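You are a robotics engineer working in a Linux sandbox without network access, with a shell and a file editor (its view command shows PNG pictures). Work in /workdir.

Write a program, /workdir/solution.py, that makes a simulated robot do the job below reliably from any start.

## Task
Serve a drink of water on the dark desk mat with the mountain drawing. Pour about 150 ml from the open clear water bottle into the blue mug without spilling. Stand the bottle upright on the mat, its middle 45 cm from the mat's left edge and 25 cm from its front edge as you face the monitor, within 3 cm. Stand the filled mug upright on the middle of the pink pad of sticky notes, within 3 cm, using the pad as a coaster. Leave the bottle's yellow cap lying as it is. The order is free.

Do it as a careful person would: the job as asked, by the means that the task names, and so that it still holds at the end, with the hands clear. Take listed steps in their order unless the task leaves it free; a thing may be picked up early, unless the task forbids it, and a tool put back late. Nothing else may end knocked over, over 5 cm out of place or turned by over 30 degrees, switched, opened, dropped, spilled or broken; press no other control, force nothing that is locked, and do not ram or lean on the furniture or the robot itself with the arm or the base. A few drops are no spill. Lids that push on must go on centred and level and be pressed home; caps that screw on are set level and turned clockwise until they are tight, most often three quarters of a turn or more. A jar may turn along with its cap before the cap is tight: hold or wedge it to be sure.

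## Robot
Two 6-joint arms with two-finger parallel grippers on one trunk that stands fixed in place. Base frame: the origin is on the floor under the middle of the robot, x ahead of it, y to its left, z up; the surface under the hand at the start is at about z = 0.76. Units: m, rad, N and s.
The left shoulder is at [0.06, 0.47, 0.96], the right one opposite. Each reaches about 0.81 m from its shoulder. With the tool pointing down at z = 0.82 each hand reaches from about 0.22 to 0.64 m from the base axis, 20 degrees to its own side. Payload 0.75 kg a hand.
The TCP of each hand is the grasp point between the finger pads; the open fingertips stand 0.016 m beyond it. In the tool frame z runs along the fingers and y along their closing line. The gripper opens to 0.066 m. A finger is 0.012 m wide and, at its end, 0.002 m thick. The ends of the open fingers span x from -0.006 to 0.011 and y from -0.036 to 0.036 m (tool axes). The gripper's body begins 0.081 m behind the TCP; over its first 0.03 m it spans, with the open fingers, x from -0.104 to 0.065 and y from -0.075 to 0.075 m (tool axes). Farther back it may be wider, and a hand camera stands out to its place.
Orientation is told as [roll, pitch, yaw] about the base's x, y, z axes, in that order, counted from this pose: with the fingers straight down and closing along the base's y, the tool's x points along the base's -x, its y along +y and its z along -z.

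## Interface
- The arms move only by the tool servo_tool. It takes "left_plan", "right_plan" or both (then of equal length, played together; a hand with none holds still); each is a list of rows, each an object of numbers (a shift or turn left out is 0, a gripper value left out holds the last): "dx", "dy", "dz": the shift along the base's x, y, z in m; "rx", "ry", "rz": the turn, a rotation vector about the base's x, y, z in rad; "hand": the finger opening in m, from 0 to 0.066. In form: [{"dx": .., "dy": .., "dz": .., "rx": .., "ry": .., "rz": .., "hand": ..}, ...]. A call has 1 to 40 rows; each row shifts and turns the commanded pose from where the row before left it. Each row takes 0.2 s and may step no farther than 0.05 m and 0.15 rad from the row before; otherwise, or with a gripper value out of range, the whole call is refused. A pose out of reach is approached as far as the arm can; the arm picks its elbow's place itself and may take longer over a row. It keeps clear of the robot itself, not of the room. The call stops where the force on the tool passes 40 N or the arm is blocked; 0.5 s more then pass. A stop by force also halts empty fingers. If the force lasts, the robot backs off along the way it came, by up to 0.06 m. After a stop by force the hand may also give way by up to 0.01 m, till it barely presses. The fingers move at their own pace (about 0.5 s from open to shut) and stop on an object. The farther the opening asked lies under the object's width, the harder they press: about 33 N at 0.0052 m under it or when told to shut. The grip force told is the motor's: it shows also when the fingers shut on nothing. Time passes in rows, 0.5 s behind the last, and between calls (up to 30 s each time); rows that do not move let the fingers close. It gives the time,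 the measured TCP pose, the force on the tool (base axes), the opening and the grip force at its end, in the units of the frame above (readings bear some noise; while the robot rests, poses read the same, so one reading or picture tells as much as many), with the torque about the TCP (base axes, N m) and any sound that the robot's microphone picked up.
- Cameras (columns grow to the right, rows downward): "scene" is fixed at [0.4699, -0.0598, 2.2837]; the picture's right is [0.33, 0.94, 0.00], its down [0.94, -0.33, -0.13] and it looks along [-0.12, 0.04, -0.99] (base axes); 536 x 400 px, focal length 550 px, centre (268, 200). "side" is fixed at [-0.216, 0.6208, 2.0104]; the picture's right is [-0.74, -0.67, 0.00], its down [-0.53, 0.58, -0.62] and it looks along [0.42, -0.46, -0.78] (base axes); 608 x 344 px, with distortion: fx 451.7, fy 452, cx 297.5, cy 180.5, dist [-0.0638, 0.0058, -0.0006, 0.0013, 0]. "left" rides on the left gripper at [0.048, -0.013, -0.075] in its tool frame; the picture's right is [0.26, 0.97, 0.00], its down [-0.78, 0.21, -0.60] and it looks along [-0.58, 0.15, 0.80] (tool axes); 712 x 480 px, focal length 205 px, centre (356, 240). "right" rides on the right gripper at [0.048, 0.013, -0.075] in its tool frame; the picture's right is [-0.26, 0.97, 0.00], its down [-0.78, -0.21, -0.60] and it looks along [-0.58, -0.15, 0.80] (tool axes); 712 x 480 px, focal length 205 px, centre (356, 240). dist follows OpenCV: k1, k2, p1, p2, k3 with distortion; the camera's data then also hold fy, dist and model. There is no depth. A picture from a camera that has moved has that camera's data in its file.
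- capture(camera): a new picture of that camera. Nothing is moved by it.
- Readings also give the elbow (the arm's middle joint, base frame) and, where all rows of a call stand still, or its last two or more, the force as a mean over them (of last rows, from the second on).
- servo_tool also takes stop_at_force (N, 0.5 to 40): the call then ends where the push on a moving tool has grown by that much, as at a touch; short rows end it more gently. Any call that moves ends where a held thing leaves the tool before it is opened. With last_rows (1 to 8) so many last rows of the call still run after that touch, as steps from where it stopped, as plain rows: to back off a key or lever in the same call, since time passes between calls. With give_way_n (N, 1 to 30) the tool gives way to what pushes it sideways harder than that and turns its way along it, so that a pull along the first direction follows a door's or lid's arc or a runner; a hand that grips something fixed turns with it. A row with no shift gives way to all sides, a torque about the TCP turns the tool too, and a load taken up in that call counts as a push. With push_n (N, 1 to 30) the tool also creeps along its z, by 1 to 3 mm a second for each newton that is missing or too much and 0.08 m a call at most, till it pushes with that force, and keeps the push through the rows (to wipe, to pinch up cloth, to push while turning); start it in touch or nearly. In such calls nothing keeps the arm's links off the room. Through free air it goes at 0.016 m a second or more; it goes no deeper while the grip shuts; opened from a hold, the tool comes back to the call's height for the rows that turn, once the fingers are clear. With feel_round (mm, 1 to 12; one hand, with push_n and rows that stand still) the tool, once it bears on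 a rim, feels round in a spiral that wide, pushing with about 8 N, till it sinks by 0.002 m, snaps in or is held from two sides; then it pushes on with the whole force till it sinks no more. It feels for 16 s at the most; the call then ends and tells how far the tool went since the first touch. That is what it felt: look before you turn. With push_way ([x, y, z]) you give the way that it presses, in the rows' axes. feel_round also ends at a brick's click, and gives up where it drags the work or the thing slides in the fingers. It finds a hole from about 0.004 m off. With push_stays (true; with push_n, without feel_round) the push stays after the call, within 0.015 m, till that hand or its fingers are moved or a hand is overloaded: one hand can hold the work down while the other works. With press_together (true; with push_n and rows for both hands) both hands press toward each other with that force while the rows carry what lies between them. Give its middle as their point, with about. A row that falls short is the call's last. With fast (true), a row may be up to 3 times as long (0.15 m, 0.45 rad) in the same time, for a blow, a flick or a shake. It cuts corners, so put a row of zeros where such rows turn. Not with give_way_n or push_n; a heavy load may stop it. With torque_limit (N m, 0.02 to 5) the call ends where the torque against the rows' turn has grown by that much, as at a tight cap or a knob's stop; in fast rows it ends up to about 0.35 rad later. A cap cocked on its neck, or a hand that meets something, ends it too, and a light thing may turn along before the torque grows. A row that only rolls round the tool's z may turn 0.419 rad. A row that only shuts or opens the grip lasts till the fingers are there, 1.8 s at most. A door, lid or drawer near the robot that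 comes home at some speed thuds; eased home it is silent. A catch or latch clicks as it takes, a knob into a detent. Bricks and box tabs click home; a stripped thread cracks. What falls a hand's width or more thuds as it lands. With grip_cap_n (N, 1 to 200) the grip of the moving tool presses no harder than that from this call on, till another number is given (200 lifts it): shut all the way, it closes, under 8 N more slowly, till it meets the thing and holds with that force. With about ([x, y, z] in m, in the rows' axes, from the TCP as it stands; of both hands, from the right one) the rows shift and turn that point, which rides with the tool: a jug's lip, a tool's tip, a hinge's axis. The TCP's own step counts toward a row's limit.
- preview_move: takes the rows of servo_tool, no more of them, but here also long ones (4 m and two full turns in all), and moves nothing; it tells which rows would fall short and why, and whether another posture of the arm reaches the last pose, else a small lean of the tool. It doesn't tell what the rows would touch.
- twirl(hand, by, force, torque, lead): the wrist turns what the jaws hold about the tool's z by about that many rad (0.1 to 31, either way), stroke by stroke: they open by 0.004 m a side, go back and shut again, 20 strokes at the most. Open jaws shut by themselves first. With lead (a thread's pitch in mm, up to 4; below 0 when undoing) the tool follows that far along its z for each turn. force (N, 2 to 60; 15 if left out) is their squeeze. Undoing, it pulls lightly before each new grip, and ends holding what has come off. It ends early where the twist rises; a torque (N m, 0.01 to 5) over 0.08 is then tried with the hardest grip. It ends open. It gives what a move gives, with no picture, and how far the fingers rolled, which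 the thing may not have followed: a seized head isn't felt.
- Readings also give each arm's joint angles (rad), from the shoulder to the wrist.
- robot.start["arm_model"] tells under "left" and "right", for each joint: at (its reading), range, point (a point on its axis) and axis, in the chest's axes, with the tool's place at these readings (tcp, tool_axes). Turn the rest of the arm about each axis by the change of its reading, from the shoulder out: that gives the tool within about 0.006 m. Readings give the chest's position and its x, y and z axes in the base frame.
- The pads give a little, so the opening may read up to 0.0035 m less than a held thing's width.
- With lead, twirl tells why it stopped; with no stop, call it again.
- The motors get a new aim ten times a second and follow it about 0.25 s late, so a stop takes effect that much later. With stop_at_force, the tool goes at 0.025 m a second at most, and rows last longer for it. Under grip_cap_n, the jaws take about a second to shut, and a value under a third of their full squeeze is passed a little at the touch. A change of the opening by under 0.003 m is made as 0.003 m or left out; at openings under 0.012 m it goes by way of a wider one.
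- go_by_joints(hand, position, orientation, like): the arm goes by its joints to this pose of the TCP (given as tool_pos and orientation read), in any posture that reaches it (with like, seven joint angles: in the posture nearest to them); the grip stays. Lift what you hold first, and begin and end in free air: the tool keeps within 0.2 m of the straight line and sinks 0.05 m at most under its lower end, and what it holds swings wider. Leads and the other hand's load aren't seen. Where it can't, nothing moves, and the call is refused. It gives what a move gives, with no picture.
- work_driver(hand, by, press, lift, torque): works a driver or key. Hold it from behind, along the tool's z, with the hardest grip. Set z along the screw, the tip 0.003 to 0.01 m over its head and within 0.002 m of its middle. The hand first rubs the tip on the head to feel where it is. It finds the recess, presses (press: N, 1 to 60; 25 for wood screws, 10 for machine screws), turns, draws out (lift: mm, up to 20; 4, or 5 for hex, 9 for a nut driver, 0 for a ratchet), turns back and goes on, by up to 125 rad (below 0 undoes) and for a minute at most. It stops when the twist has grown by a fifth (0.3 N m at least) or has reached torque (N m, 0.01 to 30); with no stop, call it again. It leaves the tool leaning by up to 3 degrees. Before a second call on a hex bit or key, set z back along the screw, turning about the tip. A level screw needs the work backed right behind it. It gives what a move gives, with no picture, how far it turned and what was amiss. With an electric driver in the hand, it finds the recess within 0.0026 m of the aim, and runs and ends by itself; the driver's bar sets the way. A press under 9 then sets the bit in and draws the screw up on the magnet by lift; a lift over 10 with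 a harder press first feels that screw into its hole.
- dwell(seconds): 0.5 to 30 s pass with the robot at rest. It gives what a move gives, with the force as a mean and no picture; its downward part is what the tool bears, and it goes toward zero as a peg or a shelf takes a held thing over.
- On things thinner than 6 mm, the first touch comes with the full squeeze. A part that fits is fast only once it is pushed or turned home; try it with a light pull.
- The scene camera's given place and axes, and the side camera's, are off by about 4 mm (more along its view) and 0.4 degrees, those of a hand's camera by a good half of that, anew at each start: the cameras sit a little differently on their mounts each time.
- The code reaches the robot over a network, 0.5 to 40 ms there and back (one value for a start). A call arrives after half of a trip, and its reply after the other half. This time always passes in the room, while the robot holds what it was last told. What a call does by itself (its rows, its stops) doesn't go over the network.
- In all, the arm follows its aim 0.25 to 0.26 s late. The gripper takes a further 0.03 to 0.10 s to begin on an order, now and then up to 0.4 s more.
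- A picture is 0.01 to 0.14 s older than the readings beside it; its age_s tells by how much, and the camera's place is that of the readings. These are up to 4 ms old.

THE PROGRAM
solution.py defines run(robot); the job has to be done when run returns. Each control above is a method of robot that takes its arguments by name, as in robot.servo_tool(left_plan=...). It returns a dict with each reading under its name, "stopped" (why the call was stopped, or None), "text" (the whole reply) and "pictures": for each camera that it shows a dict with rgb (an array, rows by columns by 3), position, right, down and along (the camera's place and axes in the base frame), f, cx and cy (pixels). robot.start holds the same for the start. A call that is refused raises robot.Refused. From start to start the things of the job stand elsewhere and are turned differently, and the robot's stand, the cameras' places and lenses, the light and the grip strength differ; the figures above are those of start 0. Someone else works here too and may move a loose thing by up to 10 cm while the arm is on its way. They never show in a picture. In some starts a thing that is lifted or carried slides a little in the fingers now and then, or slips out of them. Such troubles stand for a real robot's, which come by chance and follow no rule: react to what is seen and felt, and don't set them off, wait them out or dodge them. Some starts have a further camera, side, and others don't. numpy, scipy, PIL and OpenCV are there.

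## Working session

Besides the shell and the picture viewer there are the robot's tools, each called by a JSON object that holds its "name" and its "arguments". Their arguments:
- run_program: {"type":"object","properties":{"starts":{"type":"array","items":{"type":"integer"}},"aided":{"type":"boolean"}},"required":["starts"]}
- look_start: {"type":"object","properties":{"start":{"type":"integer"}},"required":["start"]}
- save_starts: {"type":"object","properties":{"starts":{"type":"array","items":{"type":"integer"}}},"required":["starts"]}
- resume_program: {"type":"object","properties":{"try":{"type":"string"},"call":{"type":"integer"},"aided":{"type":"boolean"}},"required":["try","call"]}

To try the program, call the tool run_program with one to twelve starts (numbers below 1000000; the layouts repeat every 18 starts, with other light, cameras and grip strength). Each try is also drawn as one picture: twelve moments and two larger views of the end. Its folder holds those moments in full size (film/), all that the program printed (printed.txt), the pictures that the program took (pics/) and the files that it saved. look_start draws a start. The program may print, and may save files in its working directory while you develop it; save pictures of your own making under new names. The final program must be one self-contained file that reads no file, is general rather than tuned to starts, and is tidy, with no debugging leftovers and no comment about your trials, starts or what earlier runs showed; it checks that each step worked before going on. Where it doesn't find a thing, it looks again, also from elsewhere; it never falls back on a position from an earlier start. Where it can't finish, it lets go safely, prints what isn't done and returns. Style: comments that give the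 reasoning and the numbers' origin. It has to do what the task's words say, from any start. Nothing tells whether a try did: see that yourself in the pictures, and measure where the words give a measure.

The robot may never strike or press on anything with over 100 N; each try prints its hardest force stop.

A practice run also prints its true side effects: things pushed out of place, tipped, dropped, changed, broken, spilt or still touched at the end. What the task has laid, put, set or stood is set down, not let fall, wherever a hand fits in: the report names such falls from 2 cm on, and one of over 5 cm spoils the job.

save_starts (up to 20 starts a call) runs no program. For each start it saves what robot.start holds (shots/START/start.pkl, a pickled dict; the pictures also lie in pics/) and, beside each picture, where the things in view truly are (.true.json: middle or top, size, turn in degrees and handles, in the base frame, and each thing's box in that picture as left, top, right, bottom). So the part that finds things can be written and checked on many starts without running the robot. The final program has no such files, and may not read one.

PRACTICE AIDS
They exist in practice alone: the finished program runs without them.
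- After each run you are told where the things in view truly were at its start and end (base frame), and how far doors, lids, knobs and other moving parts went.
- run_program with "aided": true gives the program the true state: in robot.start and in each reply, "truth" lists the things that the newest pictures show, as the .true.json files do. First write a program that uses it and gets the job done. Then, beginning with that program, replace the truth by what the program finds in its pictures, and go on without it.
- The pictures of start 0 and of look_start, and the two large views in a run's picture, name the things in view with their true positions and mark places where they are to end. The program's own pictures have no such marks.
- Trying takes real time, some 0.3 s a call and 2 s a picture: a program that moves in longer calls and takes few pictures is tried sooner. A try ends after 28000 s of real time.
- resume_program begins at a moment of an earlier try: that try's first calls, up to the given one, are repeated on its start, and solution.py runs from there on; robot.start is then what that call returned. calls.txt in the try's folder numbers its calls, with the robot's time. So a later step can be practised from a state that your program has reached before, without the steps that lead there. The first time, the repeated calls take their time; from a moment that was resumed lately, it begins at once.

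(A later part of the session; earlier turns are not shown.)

```bash
cd /workdir; sed -n 1,520p src/p3_job.py
```

```text
# ---------------------------------------------------------------------------------------------
# An arm
# ---------------------------------------------------------------------------------------------
class Setback(Exception):
    """Something is not as planned. The job goes on from a fresh look at the desk."""


class Blocked(Setback):
    """A move has ended at the force limit, or makes no headway."""


class DeadEnd(Setback):
    """With the hands at rest, no next step is to be found."""


# Paces, in m for each row of 0.2 s. A turn counts as the way of a point at LEVER from its axis.
BRISK, STEADY, GENTLE = 0.03, 0.014, 0.008
LEVER = 0.25

# Friction lets each joint trail its command by about this angle, in the way that it last moved.
SLACK = np.array([0.002, 0.016, 0.007, 0.005, 0.005, 0.005])

# What the opening reads on the 64 mm bottle, which gives, and on the mug's 5 mm wall, whose
# curve holds leaning fingers up to 10 mm apart.
HELD_WIDTH = {"bottle": (0.048, 0.064), "mug": (0.002, 0.014)}

# Resting places: beside the mat, out of the overhead camera's way and higher than the bottle.
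REST = {("left", BENT_DOWN): stance_of((0.24, 0.55, 1.06), deg(-30), deg(90)),
        ("right", BENT_DOWN): stance_of((0.24, -0.55, 1.06), deg(10), deg(90)),
        ("right", BENT_UP): stance_of((0.37, -0.61, 1.06), deg(-24), deg(2))}


class Arm:
    """One arm with its camera. Its true pose is that of the joints as read plus offsets, which
    each look at the mat renews; they change less from pose to pose than the tool's error does."""

    def __init__(self, robot, hand):
        self.robot, self.hand = robot, hand
        self.offsets, self.slack, self.lead = np.zeros(6), SLACK, np.zeros(6)
        self.grip = None
        self.note(robot.start)
        self.camera = self.in_tool_frame(robot.start["pictures"][hand])
        self.first_joints = self.joints

    def note(self, reply):
        self.reply = reply
        self.width = reply[self.hand + "_gripper_width"]
        self.wrist = BENT_DOWN if reply[self.hand + "_joint angles"][5] > 0 else BENT_UP
        axes = Rotation.from_euler("xyz", reply[self.hand + "_orientation"]).as_matrix() @ TOOL_DOWN
        pos = np.array(reply[self.hand + "_tool_pos"])
        self.joints = joints_of(self.hand, self.wrist, pos, axes)
        if self.grip is not None:
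            low, high = HELD_WIDTH[self.grip.name]
            if not low < self.width < high:
                name, self.grip = self.grip.name, None
                raise Setback(f"the {name} is not in the {self.hand} hand")
        if why := reply["stopped"]:
            self.lead = np.zeros(6)  # a stop resets the command to where the arm is
            raise (Blocked if "force" in why else Setback)(why)

    @property
    def pose(self):
        return pose_from_joints(self.hand, self.joints + self.offsets)

    @property
    def stance(self):
        pos, axes = self.pose
        azimuth, roll, pitch = Rotation.from_matrix(axes @ TOOL_AHEAD.T).as_euler("ZXY")
        return stance_of(pos, azimuth, pitch, -roll)

    @property
    def load(self):
        """The foot and axis of what the hand holds."""
        return self.grip.thing(self.pose)

    @property
    def resting(self):
        return np.linalg.norm(self.pose[0] - REST[self.hand, self.wrist][:3]) < 0.04

    def off_from(self, pos, axes):
        """The distance and the angle between the hand and this pose."""
        return np.linalg.norm(self.pose[0] - pos), np.linalg.norm(turn_between(axes, self.pose[1]))

    def picture(self):
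        return self.robot.capture(camera=self.hand)["pictures"][self.hand]

    def in_tool_frame(self, picture):
        view, (pos, axes) = View(picture), pose_from_joints(self.hand, self.joints)
        return view.placed(axes.T @ (view.pos - pos), axes.T @ view.axes)

    def find_camera(self):
        """Correct the camera's place on the hand, from two pictures of the open fingers."""
        error = mount_error([self.camera, self.in_tool_frame(self.picture())])
        self.camera = self.camera.moved(error, np.eye(3))

    def mounted(self, view, joints):
        pos, axes = pose_from_joints(self.hand, joints + self.offsets)
        return view.placed(pos + axes @ self.camera.pos, axes @ self.camera.axes)

    def view(self):
        return self.mounted(View(self.picture()), self.joints)

    def correct(self, pose, joints):
        """Note that the hand truly had this pose when its joints read so."""
        self.offsets = wrap(joints_of(self.hand, self.wrist, *pose) - joints)

    def locate(self, mat, view, joints):
        """The view, located on the mat if enough of that shows. The readings are up to 8 degrees
        off; once corrected, they drift by less than 3."""
        view = self.mounted(view, joints)
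        for span in (3, 8) if self.offsets.any() else (8,):
            located = mat.locate(view, span)
            if located is not None:
                axes = located.axes @ self.camera.axes.T
                self.correct((located.pos - axes @ self.camera.pos, axes), joints)
                return located
        return view

    def look(self, mat):
        return self.locate(mat, View(self.picture()), self.joints)

    def send(self, rows):
        for first in range(0, len(rows), 40):
            self.note(self.robot.servo_tool(**{self.hand + "_plan": rows[first:first + 40]}))

    def set_opening(self, opening):
        if abs(self.width - opening) > 0.003:
            self.send([{"hand": opening}])

    def follow(self, pos, axes):
        """Play a row for each pose. The command leads each joint by its slack; the lead builds
        up over the first few millimetres, so that a tiny correction does not overshoot."""
        way = joints_of(self.hand, self.wrist, pos, axes) - self.offsets
        way = np.unwrap(np.vstack([self.joints, way]), axis=0)
        leads = [self.lead]
        for step in np.diff(way, axis=0):
            leads.append(np.clip(leads[-1] + 3 * step, -self.slack, self.slack))
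        pos, axes = pose_from_joints(self.hand, way + leads)
        rows = []
        for shift, rotation in zip(np.diff(pos, axis=0), map(turn_between, axes, axes[1:])):
            parts = 1 + int(max(np.linalg.norm(shift) / 0.048, np.linalg.norm(rotation) / 0.145))
            values = (np.r_[shift, rotation] / parts).tolist()
            rows += [dict(zip(("dx", "dy", "dz", "rx", "ry", "rz"), values))] * parts
        self.lead = leads[-1]
        self.send(rows)
        return way[-1] - way[0], wrap(self.joints - way[0]), leads[-1] - leads[0]

    def learn_slack(self, asked, moved, added):
        """After a short move in free air: a joint that has moved is at the end of its slack,
        and where it turned back, it misses its aim by twice the error of that slack."""
        went = (np.abs(moved) > 0.001) & (moved * asked > 0)
        turned_back = went & (np.abs(added) > self.slack)
        short_by = turned_back * (asked - moved) * np.sign(asked)
        self.slack = np.clip(self.slack + 0.4 * short_by, 0.4 * SLACK, 1.6 * SLACK)
        within_slack = np.clip(self.lead, -0.7 * self.slack, 0.7 * self.slack)
        self.lead = np.where(went, np.sign(asked) * self.slack, within_slack)

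    def move(self, stances, pace):
        """From where the hand is, through these stances. With the arm stretched out, friction
        alone may read as 40 N, so only a second stop is taken for an obstacle."""
        stances = np.atleast_2d(stances)
        try:
            self.glide(stances, pace)
        except Blocked:
            away = stances - self.stance
            away[:, 3:] = LEVER * wrap(away[:, 3:])
            self.glide(stances[np.linalg.norm(away, axis=1).argmin():], min(pace, STEADY))

    def glide(self, stances, pace):
        """Cut the way through these stances into rows of an even pace, and play them."""
        pos, axes = (np.concatenate([now[None], then])
                     for now, then in zip(self.pose, pose_of(stances)))
        turns = Rotation.from_matrix(axes)
        steps = np.maximum(np.linalg.norm(np.diff(pos, axis=0), axis=1),
                           LEVER * (turns[1:] * turns[:-1].inv()).magnitude())
        along = np.r_[0, np.cumsum(steps + 1e-9)]
        at = np.linspace(0, along[-1], 2 + int(along[-1] / pace))[1:]
        outcome = self.follow(np.stack([np.interp(at, along, part) for part in pos.T], -1),
                              Slerp(along, turns)(at).as_matrix())
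        if along[-1] < 0.02:  # over a longer way the arm's sag changes too
            self.learn_slack(*outcome)
        distance, angle = self.off_from(pos[-1], axes[-1])
        if distance > 0.06 or angle > deg(8):  # twice what sag and friction leave over
            raise Blocked(f"the {self.hand} hand does not follow its way")

    def settle(self, stance, pace):
        """Move there and make up what the soft joints leave over: to 3 mm and a degree."""
        for _ in range(4):
            before, _ = self.off_from(*pose_of(stance))
            self.move(stance, pace)
            distance, angle = self.off_from(*pose_of(stance))
            if distance < 0.003 and angle < deg(1):
                return
            if distance > max(0.012, 0.6 * before):
                raise Blocked(f"the {self.hand} hand does not get to its place")

    def change_posture(self, wrist):
        """Bend the wrist the other way; only for an empty hand at its resting place."""
        pos, axes = pose_of(REST[self.hand, wrist])
        like = list(self.reply[self.hand + "_joint angles"][:4]) + [0.0, float(wrist), 0.0]
        orientation = Rotation.from_matrix(axes @ TOOL_DOWN.T).as_euler("xyz")
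        self.note(self.robot.go_by_joints(hand=self.hand, position=pos.tolist(),
                                          orientation=orientation.tolist(), like=like))
        if self.wrist != wrist:
            raise Setback(f"the {self.hand} wrist has not changed its posture")

    def take(self, name, thing):
        """Shut the fingers on a thing that stands there; the opening tells if they have it."""
        self.send([{"hand": 0.0}])
        self.grip = Grip.seen(name, thing, self.pose)
        self.note(self.reply)

    def lower_and_release(self, floor):
        """Lower the load until it stands at about this height. Friction hides the touch from
        the force reading, so it is told by the hand staying behind its command."""
        stalls = 0
        for _ in range(14):
            pos, axes = self.pose
            with suppress(Blocked):
                self.follow((pos - 0.004 * UP)[None], axes[None])
            stalls = stalls + 1 if pos[2] - self.pose[0][2] < 0.0015 else 0
            if stalls >= (2 if self.load[0][2] < floor + 0.005 else 4):
                break
        name, self.grip = self.grip.name, None
        self.set_opening(MUG_OPENING if name == "mug" else WIDE_OPEN)


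# ---------------------------------------------------------------------------------------------
# The job
# ---------------------------------------------------------------------------------------------
MOVED = 0.015    # a thing that shows this far from its place has been moved; fits are good to 5 mm
ENOUGH_ML = 138  # below this the drink is topped up
ROUNDS = 18      # the longest plan takes four; the rest are for setbacks

# A load is looked at after this much way. A bottle that has slid down onto the mat swings by
# half a degree for each millimetre that it is dragged, and can be measured up to 25 degrees.
LEG = {"mug": 0.13, "bottle": 0.05}

# Least qualities: each is about two thirds of the least that the thing scores in full view.
FINDERS = {"pad": (find_pad, 0.45), "cap": (find_cap, 0.6), "mug": (find_mug, 0.42),
           "bottle": (find_bottle, 0.13)}
FIT_SEEN = {"mug": 0.45, "bottle": 0.9}
RIM_SEEN, MOUTH_SEEN = 0.3, 0.2


class Job:
    def __init__(self, robot):
        self.robot = robot
        self.arms = {hand: Arm(robot, hand) for hand in SHOULDER}
        self.left, self.right = self.arms["left"], self.arms["right"]
        self.desk = self.mat = None
        self.height_error, self.gains = 0.0, 1.0  # of the overhead camera
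        self.poured, self.mug_carried = 0.0, False
        self.tilt = 0.0
        self.dry_tilt = FIRST_TILT  # a tilt at which the bottle is known not to run yet
        self.mouth_error = np.zeros(3)  # where its mouth is seen, less where it should be

    # Seeing ----------------------------------------------------------------------------------
    def overhead(self):
        view = View(self.robot.capture(camera="scene")["pictures"]["scene"], self.gains)
        return view.moved(self.height_error * UP, np.eye(3))

    def map_desk(self):
        """Clear the overhead camera's view, find the mat and locate both hands on it."""
        for arm in self.arms.values():
            arm.move(REST[arm.hand, BENT_DOWN], BRISK)
            arm.set_opening(WIDE_OPEN)
        view = self.overhead()
        found = find_mat(view) or find_mat(View(self.robot.start["pictures"]["scene"]))
        if found is None:
            raise Setback("the desk mat is not to be seen")
        middle, yaw, self.height_error = found
        view = view.moved(self.height_error * UP, np.eye(3))
        self.mat, self.gains = MatMap(view, middle), white_balance(view, middle)
        # The robot faces the monitor, so the mat's front edge is at -x and its left at +y.
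        goal = (middle + (BOTTLE_FROM_FRONT - MAT_HALF[0]) * heading(yaw)
                + (MAT_HALF[1] - BOTTLE_FROM_LEFT) * heading(yaw + np.pi / 2))
        self.desk = Desk(middle, goal)
        for arm in self.arms.values():
            arm.find_camera()
            arm.locate(self.mat, arm.camera, arm.first_joints)
            if not arm.offsets.any():
                arm.look(self.mat)

    def spot(self, view, name):
        """Where a thing stands, if it shows clearly anywhere on the mat."""
        finder, limit = FINDERS[name]
        # The search ends where the shelf begins, since there are pink and yellow things on it.
        centre, half = self.desk.middle - [0.035, 0, 0], MAT_HALF + [0, 0.03]
        if name == "bottle" and self.desk.cap is not None:
            view = view.without_cap(self.desk.cap)
        foot, quality = finder(view, centre, half)
        if quality < limit or np.any(np.abs(foot - centre)[:2] > half):
            return None
        if name != "mug":
            return foot
        foot, quality = fit_rim(view, foot)
        if self.desk.footing(foot)[2] > MAT_Z:
            foot, quality = fit_rim(view, find_mug(view, foot, 0.03, PAD_H)[0])
        return foot if quality > RIM_SEEN else None

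    def views_from_elsewhere(self):
        """The overhead view, then as many more as are asked for, from the hands above the mat."""
        yield self.overhead()
        yield self.overhead()
        for arm, side in ((self.left, 1), (self.right, -1)):
            self.take_posture(arm, BENT_DOWN)
            for out in (0.25, 0.05):
                y = side * np.clip(side * self.desk.middle[1] + out, 0.06, 0.4)  # within reach
                arm.move(stance_of((0.3, y, 1.08), deg(-20 * side), deg(90)), BRISK)
                yield arm.look(self.mat)
            arm.move(REST[arm.hand, BENT_DOWN], BRISK)

    def survey(self):
        """Find everything anew, with both hands at rest."""
        desk, missing = self.desk, ["pad", "mug", "bottle"]
        for count, view in enumerate(self.views_from_elsewhere()):
            if count == 0:
                desk.cap = self.spot(view, "cap")
            for name in list(missing):
                if (foot := self.spot(view, name)) is not None:
                    setattr(desk, name, foot)
                    missing.remove(name)
                    if name == "mug":
                        desk.handle = find_handle(view, foot)
            # The mug hides a pad that it stands on.
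            if "pad" in missing and "mug" not in missing and desk.footing(desk.mug)[2] > MAT_Z:
                missing.remove("pad")
            if not missing:
                break
        for arm in self.arms.values():
            self.park(arm)
        if missing:
            raise DeadEnd(f"no upright {' or '.join(missing)} is to be seen")

    def keep_track(self):
        """Note what has been moved since; a thing that an arm hides is taken to have stayed."""
        view = self.overhead()
        held = [arm.grip.name for arm in self.arms.values() if arm.grip is not None]
        for name in FINDERS:
            foot, known = None if name in held else self.spot(view, name), getattr(self.desk, name)
            if foot is not None and (known is None or level_distance(foot, known) > MOVED):
                print(f"The {name} now stands at {foot[:2].round(3)}.")
                setattr(self.desk, name, foot)
                if name == "mug":
                    self.desk.handle = find_handle(view, foot)

    def confirm_mug(self, view, expected):
        """Measure the mug in a hand's view; it has to stand where the plan has it."""
        found, _ = find_mug(view, expected, 0.03, expected[2] - MAT_Z)
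        foot, quality = max((fit_rim(view, start) for start in (found, self.desk.mug)),
                            key=itemgetter(1))
        if quality < RIM_SEEN or level_distance(foot, expected) > MOVED:
            raise Setback("the mug is not where it was")
        self.desk.mug = foot

    def sight_bottle(self, spread):
        """The bottle's pose in the right hand's view, within about spread of its known place."""
        known = self.desk.bottle
        bottle, quality = fit_bottle(self.right.view(), (known, UP), spread)
        if quality < FIT_SEEN["bottle"] or np.linalg.norm(bottle[0] - known) > MOVED + spread:
            raise Setback("the bottle is not where it was")
        return bottle

    def check_load(self, arm):
        """See how the load sits in the fingers now: it sags there, and it may have slid."""
        if arm.grip.name == "bottle":
            view = View(arm.picture()).placed(arm.camera.pos, arm.camera.axes)
            bottle, quality = fit_held_bottle(view, (arm.grip.foot, arm.grip.axis))
            seen = Grip("bottle", *bottle)
        else:
            view, (foot, axis) = arm.look(self.mat), arm.load
            mug, quality = max((fit_mug(view, (foot - slid * axis, axis), 0.004)
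                                for slid in (0.0, 0.013, 0.028)), key=itemgetter(1))
            seen = Grip.seen("mug", mug, arm.pose)
        arm.grip = seen if quality > FIT_SEEN[seen.name] else replace(arm.grip, doubtful=True)

    # Getting about ---------------------------------------------------------------------------
    def route(self, arm, goal):
        """A way round the things and the other arm. A load stays level, at its height."""
        other = self.left if arm is self.right else self.right
        others = arm_balls(other.hand, other.joints + other.offsets, other.width)
        ends = np.array([arm.stance, goal])
        straight = bearing(ends[:, :3] - SHOULDER[arm.hand])
        ends[:, 3] = straight + wrap(ends[:, 3] - straight)
        spread = (0.05, 0.05, 0, 0.2, 0, 0) if arm.grip else (0.04, 0.04, 0.05, 0.15, 0.1, 0)

        def room_at(stances):
            return self.desk.room(arm.hand, arm.wrist, stances, arm.width, arm.grip, others=others)

        return plan_route(room_at, ends[0], ends[1], spread)

    def way_to(self, arm, goal):
        way = self.route(arm, goal)
        if way is None:
            raise Setback(f"there is no way for the {arm.hand} hand")
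        return way

    def travel(self, arm, goal):
        """Bring the empty hand there. A long way has a halt 15 cm before its end, to look at
        what lies ahead."""
        way = self.way_to(arm, goal)
        to_go = np.linalg.norm(way[:, :3] - goal[:3], axis=1)
        if to_go[0] > 0.22:
            arm.move(way[1:np.argmax(to_go < 0.15)], BRISK)
            self.keep_track()
            if arm.wrist == BENT_DOWN:
                arm.look(self.mat)
            way = self.way_to(arm, goal)
        arm.move(way[1:], BRISK)

    def carry(self, arm, foot, azimuth, even_loose=False):
        """Bring the load over this foot, with halts to look at it and at what lies ahead."""
        for _ in range(25):
            if arm.grip.loose and not even_loose:
                raise Setback(f"the {arm.grip.name} has slid in the fingers")
            here = np.r_[arm.load[0][:2], foot[2] + CARRY_HEIGHT]
            if abs(arm.load[0][2] - here[2]) > 0.008:  # it may even touch the mat
                arm.move(arm.grip.stance(here, arm.stance[3]), GENTLE)
            way = self.way_to(arm, arm.grip.stance(foot + CARRY_HEIGHT * UP, azimuth))
            length = np.linalg.norm(np.diff(way[:, :3], axis=0), axis=1).sum()
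            legs = 1 + int(length / LEG[arm.grip.name])
            arm.move(way[1:1 + len(way) // legs], STEADY)
            self.keep_track()
            self.check_load(arm)
            if legs == 1:
                return
        raise Setback(f"the {arm.hand} hand does not get to the end of its way")

    def withdraw(self, arm):
        """Take the empty fingers off what they were at. They leave the bottle upward, where it
        narrows: a finger that is drawn back along its side rolls it out of place."""
        stance = arm.stance
        if arm.wrist == BENT_UP and level_distance(stance[:3], self.desk.bottle) < 0.06:
            arm.set_opening(WIDE_OPEN)
            above = np.r_[stance[:2], max(stance[2], MAT_Z + GRIP_HEIGHT + OFF_BOTTLE), stance[3:]]
            arm.move(above, GENTLE)
            arm.move(shifted(above, -OFF_BOTTLE * heading(stance[3])), STEADY)
        elif arm.wrist == BENT_DOWN and stance[2] < MAT_Z + 0.15:
            arm.set_opening(max(arm.width, MUG_OPENING))
            arm.move(np.r_[stance[:2], MAT_Z + 0.17, stance[3:]], STEADY)

    def park(self, arm):
        if not arm.resting:
            self.withdraw(arm)
            rest = REST[arm.hand, arm.wrist]
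            way = self.route(arm, rest)
            if way is None:  # straight up first; at the resting height nothing stands in the way
                arm.move(np.r_[arm.stance[:2], rest[2], arm.stance[3:]], GENTLE)
            arm.move(rest if way is None else way[1:], BRISK)

    def take_posture(self, arm, wrist):
        if arm.wrist != wrist:
            self.park(arm)
            arm.change_posture(wrist)

    def clear_hands(self):
        """Stand a load on the nearest free place, and bring both hands to rest."""
        if not (self.left.resting and self.right.resting):
            self.keep_track()
        for arm in (self.right, self.left):
            if arm.grip is not None:
                self.put_aside(arm)
            self.park(arm)

    # Picking up and setting down -------------------------------------------------------------
    def lift(self, arm):
        arm.move(shifted(arm.stance, CARRY_HEIGHT * UP), GENTLE)
        self.check_load(arm)

    def set_down(self, arm, foot, azimuth):
        """Stand the load on this foot, from just above it, and take the hand off it."""
        with suppress(Blocked):  # a load that has slid since the last look stands already
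            arm.settle(arm.grip.stance(foot + 0.009 * UP, azimuth), GENTLE)
        setattr(self.desk, arm.grip.name, foot)
        arm.lower_and_release(foot[2])
        self.withdraw(arm)

    def setting_azimuth(self, arm, foot):
        """An azimuth at which the load can be stood here and the hand taken off, or None."""
        if arm.grip.name == "bottle":
            return plan_bottle_azimuth(self.desk, foot, arm.grip)
        azimuths, _, room = mug_room(self.desk, arm.hand, arm.grip, foot)
        twist = wrap(azimuths - arm.stance[3])
        room = np.minimum(room, handle_room(self.desk, foot, self.desk.handle + twist))
        best = best_of(room, 0.004 * np.abs(twist))
        return best and azimuths[best[0]]

    def undo_swing(self, arm):
        """A load that has been dragged leans on the edge of its foot, and stands up again as
        the hand goes back over it. Going 8 mm lower first keeps that edge from skidding."""
        foot, axis = arm.load
        if axis[2] < np.cos(deg(8)) and foot[2] < MAT_Z + 0.025:
            lowered = shifted(arm.stance, -0.008 * UP)
            arm.move([lowered, shifted(lowered, -arm.grip.height * axis * [1, 1, 0])], GENTLE)
            self.check_load(arm)

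    def put_aside(self, arm):
        self.check_load(arm)
        self.undo_swing(arm)
        spots = list(self.desk.free_spots(arm.grip.name, arm.load[0]))
        if arm.grip.name == "bottle" and not arm.grip.loose:
            spots.insert(0, self.desk.bottle_aim)
        for foot in spots:
            azimuth = self.setting_azimuth(arm, foot)
            if azimuth is None:
                continue
            if self.route(arm, arm.grip.stance(foot + CARRY_HEIGHT * UP, azimuth)) is not None:
                self.carry(arm, foot, azimuth, even_loose=True)
                return self.set_down(arm, foot, azimuth)
        self.set_down(arm, self.desk.footing(arm.load[0]), arm.stance[3])

    def carry_mug(self, plan):
        desk, arm = self.desk, self.arms[plan.hand]
        start, to_pad = desk.mug, stands_on(plan.target, desk.pad)
        over = lambda height: plan.grip.stance(desk.mug + height * UP, plan.taking)
        self.take_posture(arm, BENT_DOWN)
        arm.set_opening(MUG_OPENING)
```

```bash
cd /workdir; sed -n 520,729p src/p3_job.py
```

```text
        arm.set_opening(MUG_OPENING)
        self.travel(arm, over(0.09))
        for height in (0.035, 0.0):  # at 35 mm the fingertips are level with the rim
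            self.confirm_mug(arm.look(self.mat), start)
            arm.settle(over(height), STEADY)
        arm.take("mug", (desk.mug, UP))
        self.lift(arm)

        self.keep_track()
        # On the pad it stands 5 mm to the side away from its handle, so as to centre the whole.
        foot = desk.mug_aim - 0.005 * heading(plan.handle) if to_pad else plan.target
        pad = desk.pad
        self.carry(arm, foot, plan.setting)
        desk.handle = plan.handle
        if to_pad and level_distance(pad, desk.pad) > MOVED:
            raise Setback("the pad is not where it was")
        self.set_down(arm, foot, plan.setting)
        self.mug_carried = True

    def take_bottle(self):
        desk, arm = self.desk, self.right
        start, azimuth = desk.bottle, plan_bottle_azimuth(desk, desk.bottle)
        if azimuth is None:
            raise Setback("there is no room to take the bottle")
        self.take_posture(arm, BENT_UP)
        arm.set_opening(WIDE_OPEN)
        self.travel(arm, bottle_approach(BOTTLE_GRIP, start, azimuth, 0.14))
        self.keep_track()
        if level_distance(desk.bottle, start) > MOVED:
            raise Setback("the bottle has been moved")
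        self.line_up_with_bottle(azimuth)
        arm.take("bottle", self.reach_round_bottle(azimuth))
        self.lift(arm)

    def line_up_with_bottle(self, azimuth):
        """Bring the fingertips to either side of the bottle, just short of touching it. From the
        side, the mat's waves are too easily mistaken for each other, so here it is the bottle
        that tells where the hand is, and how it leans."""
        arm, foot = self.right, self.desk.bottle
        for step, back in enumerate((0.075, 0.048, 0.035, 0.034, 0.033, 0.032, 0.031)):
            seen, axis = self.sight_bottle(0.012 if step == 0 else 0.004)
            (pos, axes), upright = arm.pose, turn(np.cross(axis, UP))
            arm.correct((foot + upright @ (pos - seen), upright @ axes), arm.joints)
            stance = bottle_approach(BOTTLE_GRIP, foot, azimuth, back)
            aside = (arm.pose[0] - stance[:3]) @ heading(azimuth + np.pi / 2)
            if step > 2 and abs(aside) < 0.001:  # what the jaws have to spare on each side
                return
            arm.move(stance, STEADY if step == 0 else GENTLE)

    def reach_round_bottle(self, azimuth):
        """Slide the fingers in, and return the bottle's pose. A finger that brushes the bottle
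        rolls it on or makes it lean; aiming at its foot follows it and lets it stand up."""
        desk, arm = self.desk, self.right
        for back in (0.021, 0.010, 0.0, 0.0, 0.0, 0.0):
            arm.move(bottle_approach(BOTTLE_GRIP, desk.bottle, azimuth, back), GENTLE)
            foot, axis = self.sight_bottle(0.004)
            upright = axis[2] > np.cos(deg(1.5))  # the tilt is measured to half a degree
            desk.bottle = foot + LABEL_Z * (axis - UP) if upright else foot
            to_go = (BOTTLE_GRIP.stance(desk.bottle, azimuth)[:3] - arm.pose[0]) @ heading(azimuth)
            if upright and to_go < 0.004:
                break
        return foot, axis

    def stand_bottle(self):
        self.keep_track()
        arm, foot = self.right, self.desk.bottle_aim
        azimuth = self.setting_azimuth(arm, foot)
        if azimuth is None:
            raise Setback("the bottle's place is not free")
        self.carry(arm, foot, azimuth)
        self.set_down(arm, foot, azimuth)

    # Pouring ---------------------------------------------------------------------------------
    def watch(self):
        """Look into the mug with the left hand. Corrects where the bottle's mouth is, and returns
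        the millilitres, or None while no water line shows."""
        view, (bottle, axis) = self.left.view(), self.right.load
        foot, quality = fit_rim(view, self.desk.mug)
        if quality < RIM_SEEN or level_distance(foot, self.desk.mug) > 0.004:
            raise Setback("the mug is not where it was")  # the resting hand sees it to 1 mm
        if axis[2] < np.cos(deg(50)):
            expected = bottle + self.mouth_error
            (seen, _), quality = fit_ring(view, (expected, axis), 0.006, 0.0)
            if quality < MOUTH_SEEN:
                raise Setback("the bottle's mouth is not over the mug")
            self.mouth_error += (seen - expected) / 2  # half each time averages the noise out
        return water_in_mug(view, foot)

    def tilt_to(self, tilt, azimuth, pace=STEADY):
        tilts = np.linspace(self.tilt, tilt, 2 + int(abs(tilt - self.tilt) / deg(4)))[1:]
        self.tilt, arm = tilt, self.right
        arm.move(pouring_way(self.desk, arm.grip, azimuth, tilts, self.mouth_error), pace)

    def meter_out(self, azimuth):
        """Tilt in small steps until the drink is in the mug. Each degree lets out up to 20 ml,
        over several seconds, so the tilt is only raised while the flow is less than would bring
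        the rest in 4 s."""
        levels = []
        while self.tilt < LAST_TILT:
            ml, now = self.watch(), self.right.reply["t"]
            if ml is not None:
                levels.append((now, ml))
                (then, before), self.poured = levels[-3:][0], ml
                rate = (ml - before) / (now - then) if now > then else 15.0
                # The next look is 0.8 s away; stop at the one that is nearer to the mark.
                if ml + 0.4 * max(rate, 0) >= DRINK_ML:
                    return
                step = deg(0.7) * (rate < np.clip((DRINK_ML - ml) / 4, 4, 15))
            elif levels:  # the line has been lost: wait for it, but never tilt on blindly
                step = 0.0
                if now > levels[-1][0] + 3:
                    return
            elif self.tilt < deg(92):
                step = deg(1.5) if self.tilt < deg(76) else deg(1)
            else:  # a level bottle has given all but 150 ml, seen or not
                raise Setback("no water shows in the mug")
            self.tilt_to(self.tilt + step, azimuth)

    def pour(self, azimuth):
        """From upright to upright. On both ways the bottle has a look where it is still dry and
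        clear of the mug, since it may slide as it turns."""
        self.tilt, self.mouth_error = 0.0, np.zeros(3)
        try:
            self.tilt_to(CLEAR_TILT, azimuth)
            self.check_load(self.right)
            if self.right.grip.loose:
                raise Setback("the bottle has slid in the fingers")
            self.tilt_to(FIRST_TILT, azimuth)
            self.watch()
            self.tilt_to(self.dry_tilt, azimuth)
            self.meter_out(azimuth)
            self.dry_tilt = max(self.tilt - deg(4), FIRST_TILT)
        finally:
            if self.right.grip is not None:
                if self.tilt > CLEAR_TILT:
                    self.tilt_to(self.tilt - deg(14), azimuth, BRISK)  # cuts the stream off
                    self.tilt_to(min(self.tilt, CLEAR_TILT), azimuth)
                    self.check_load(self.right)
                self.tilt_to(0.0, azimuth)
        self.check_load(self.right)

    def serve(self, azimuth, watching):
        desk, arm, start = self.desk, self.right, self.desk.mug
        self.left.set_opening(WIDE_OPEN)
        self.travel(self.left, watching)
        self.confirm_mug(self.left.look(self.mat), start)
        self.take_bottle()
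        self.keep_track()
        self.confirm_mug(self.left.look(self.mat), start)
        upright = pouring_stance(arm.grip, desk.mug, azimuth, np.zeros(()))
        beside, _ = arm.grip.thing(pose_of(upright))
        self.carry(arm, np.r_[beside[:2], desk.mug[2]], azimuth)
        self.confirm_mug(self.left.look(self.mat), start)
        for _ in range(3):
            self.pour(azimuth)
            self.poured = self.watch() or self.poured
            print(f"The mug holds {self.poured:.0f} ml.")
            if self.poured >= ENOUGH_ML:
                break
        self.stand_bottle()

    # The order of things ---------------------------------------------------------------------
    def undone(self):
        """What is left to do, by the last survey."""
        desk = self.desk
        done = {"pour the drink": self.poured >= ENOUGH_ML,
                "stand the bottle on its place": desk and stands_on(desk.bottle, desk.goal),
                "stand the mug on the pad": desk and stands_on(desk.mug, desk.pad)}
        return [what for what in done if not done[what]]

    def next_step(self):
        desk = self.desk
        if self.poured < ENOUGH_ML:
            # Once the mug has been carried to a place for pouring, any fair plan there will do.
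            pour = plan_pour(desk)
            carry = None if pour and self.mug_carried else plan_before_pour(desk)
            if pour and carry is None:
                return self.serve(*pour[:2])
        elif not stands_on(desk.bottle, desk.goal) and bottle_can_go(desk):
            self.take_bottle()
            return self.stand_bottle()
        else:
            carry = None if stands_on(desk.mug, desk.pad) else plan_mug_to_pad(desk)
        if carry is None:
            desk.squeeze += NEEDED / 3
            raise DeadEnd("there is no room for the next step")
        self.carry_mug(carry)

    def run(self):
        dead_ends = 0
        for rounds_left in reversed(range(ROUNDS)):
            try:
                if self.desk is None:
                    self.map_desk()
                self.clear_hands()
                self.survey()
                if not self.undone():
                    return print("Done: the drink is served.")
                if rounds_left > 1:  # the last rounds only clear the hands
                    self.next_step()
            except (Setback, self.robot.Refused) as setback:
                print(f"Setback: {setback}.")
                dead_ends += isinstance(setback, DeadEnd)
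                if dead_ends == 3:
                    break
        print("Not done:", "; ".join(self.undone()) or "the final check")


def run(robot):
    Job(robot).run()
```

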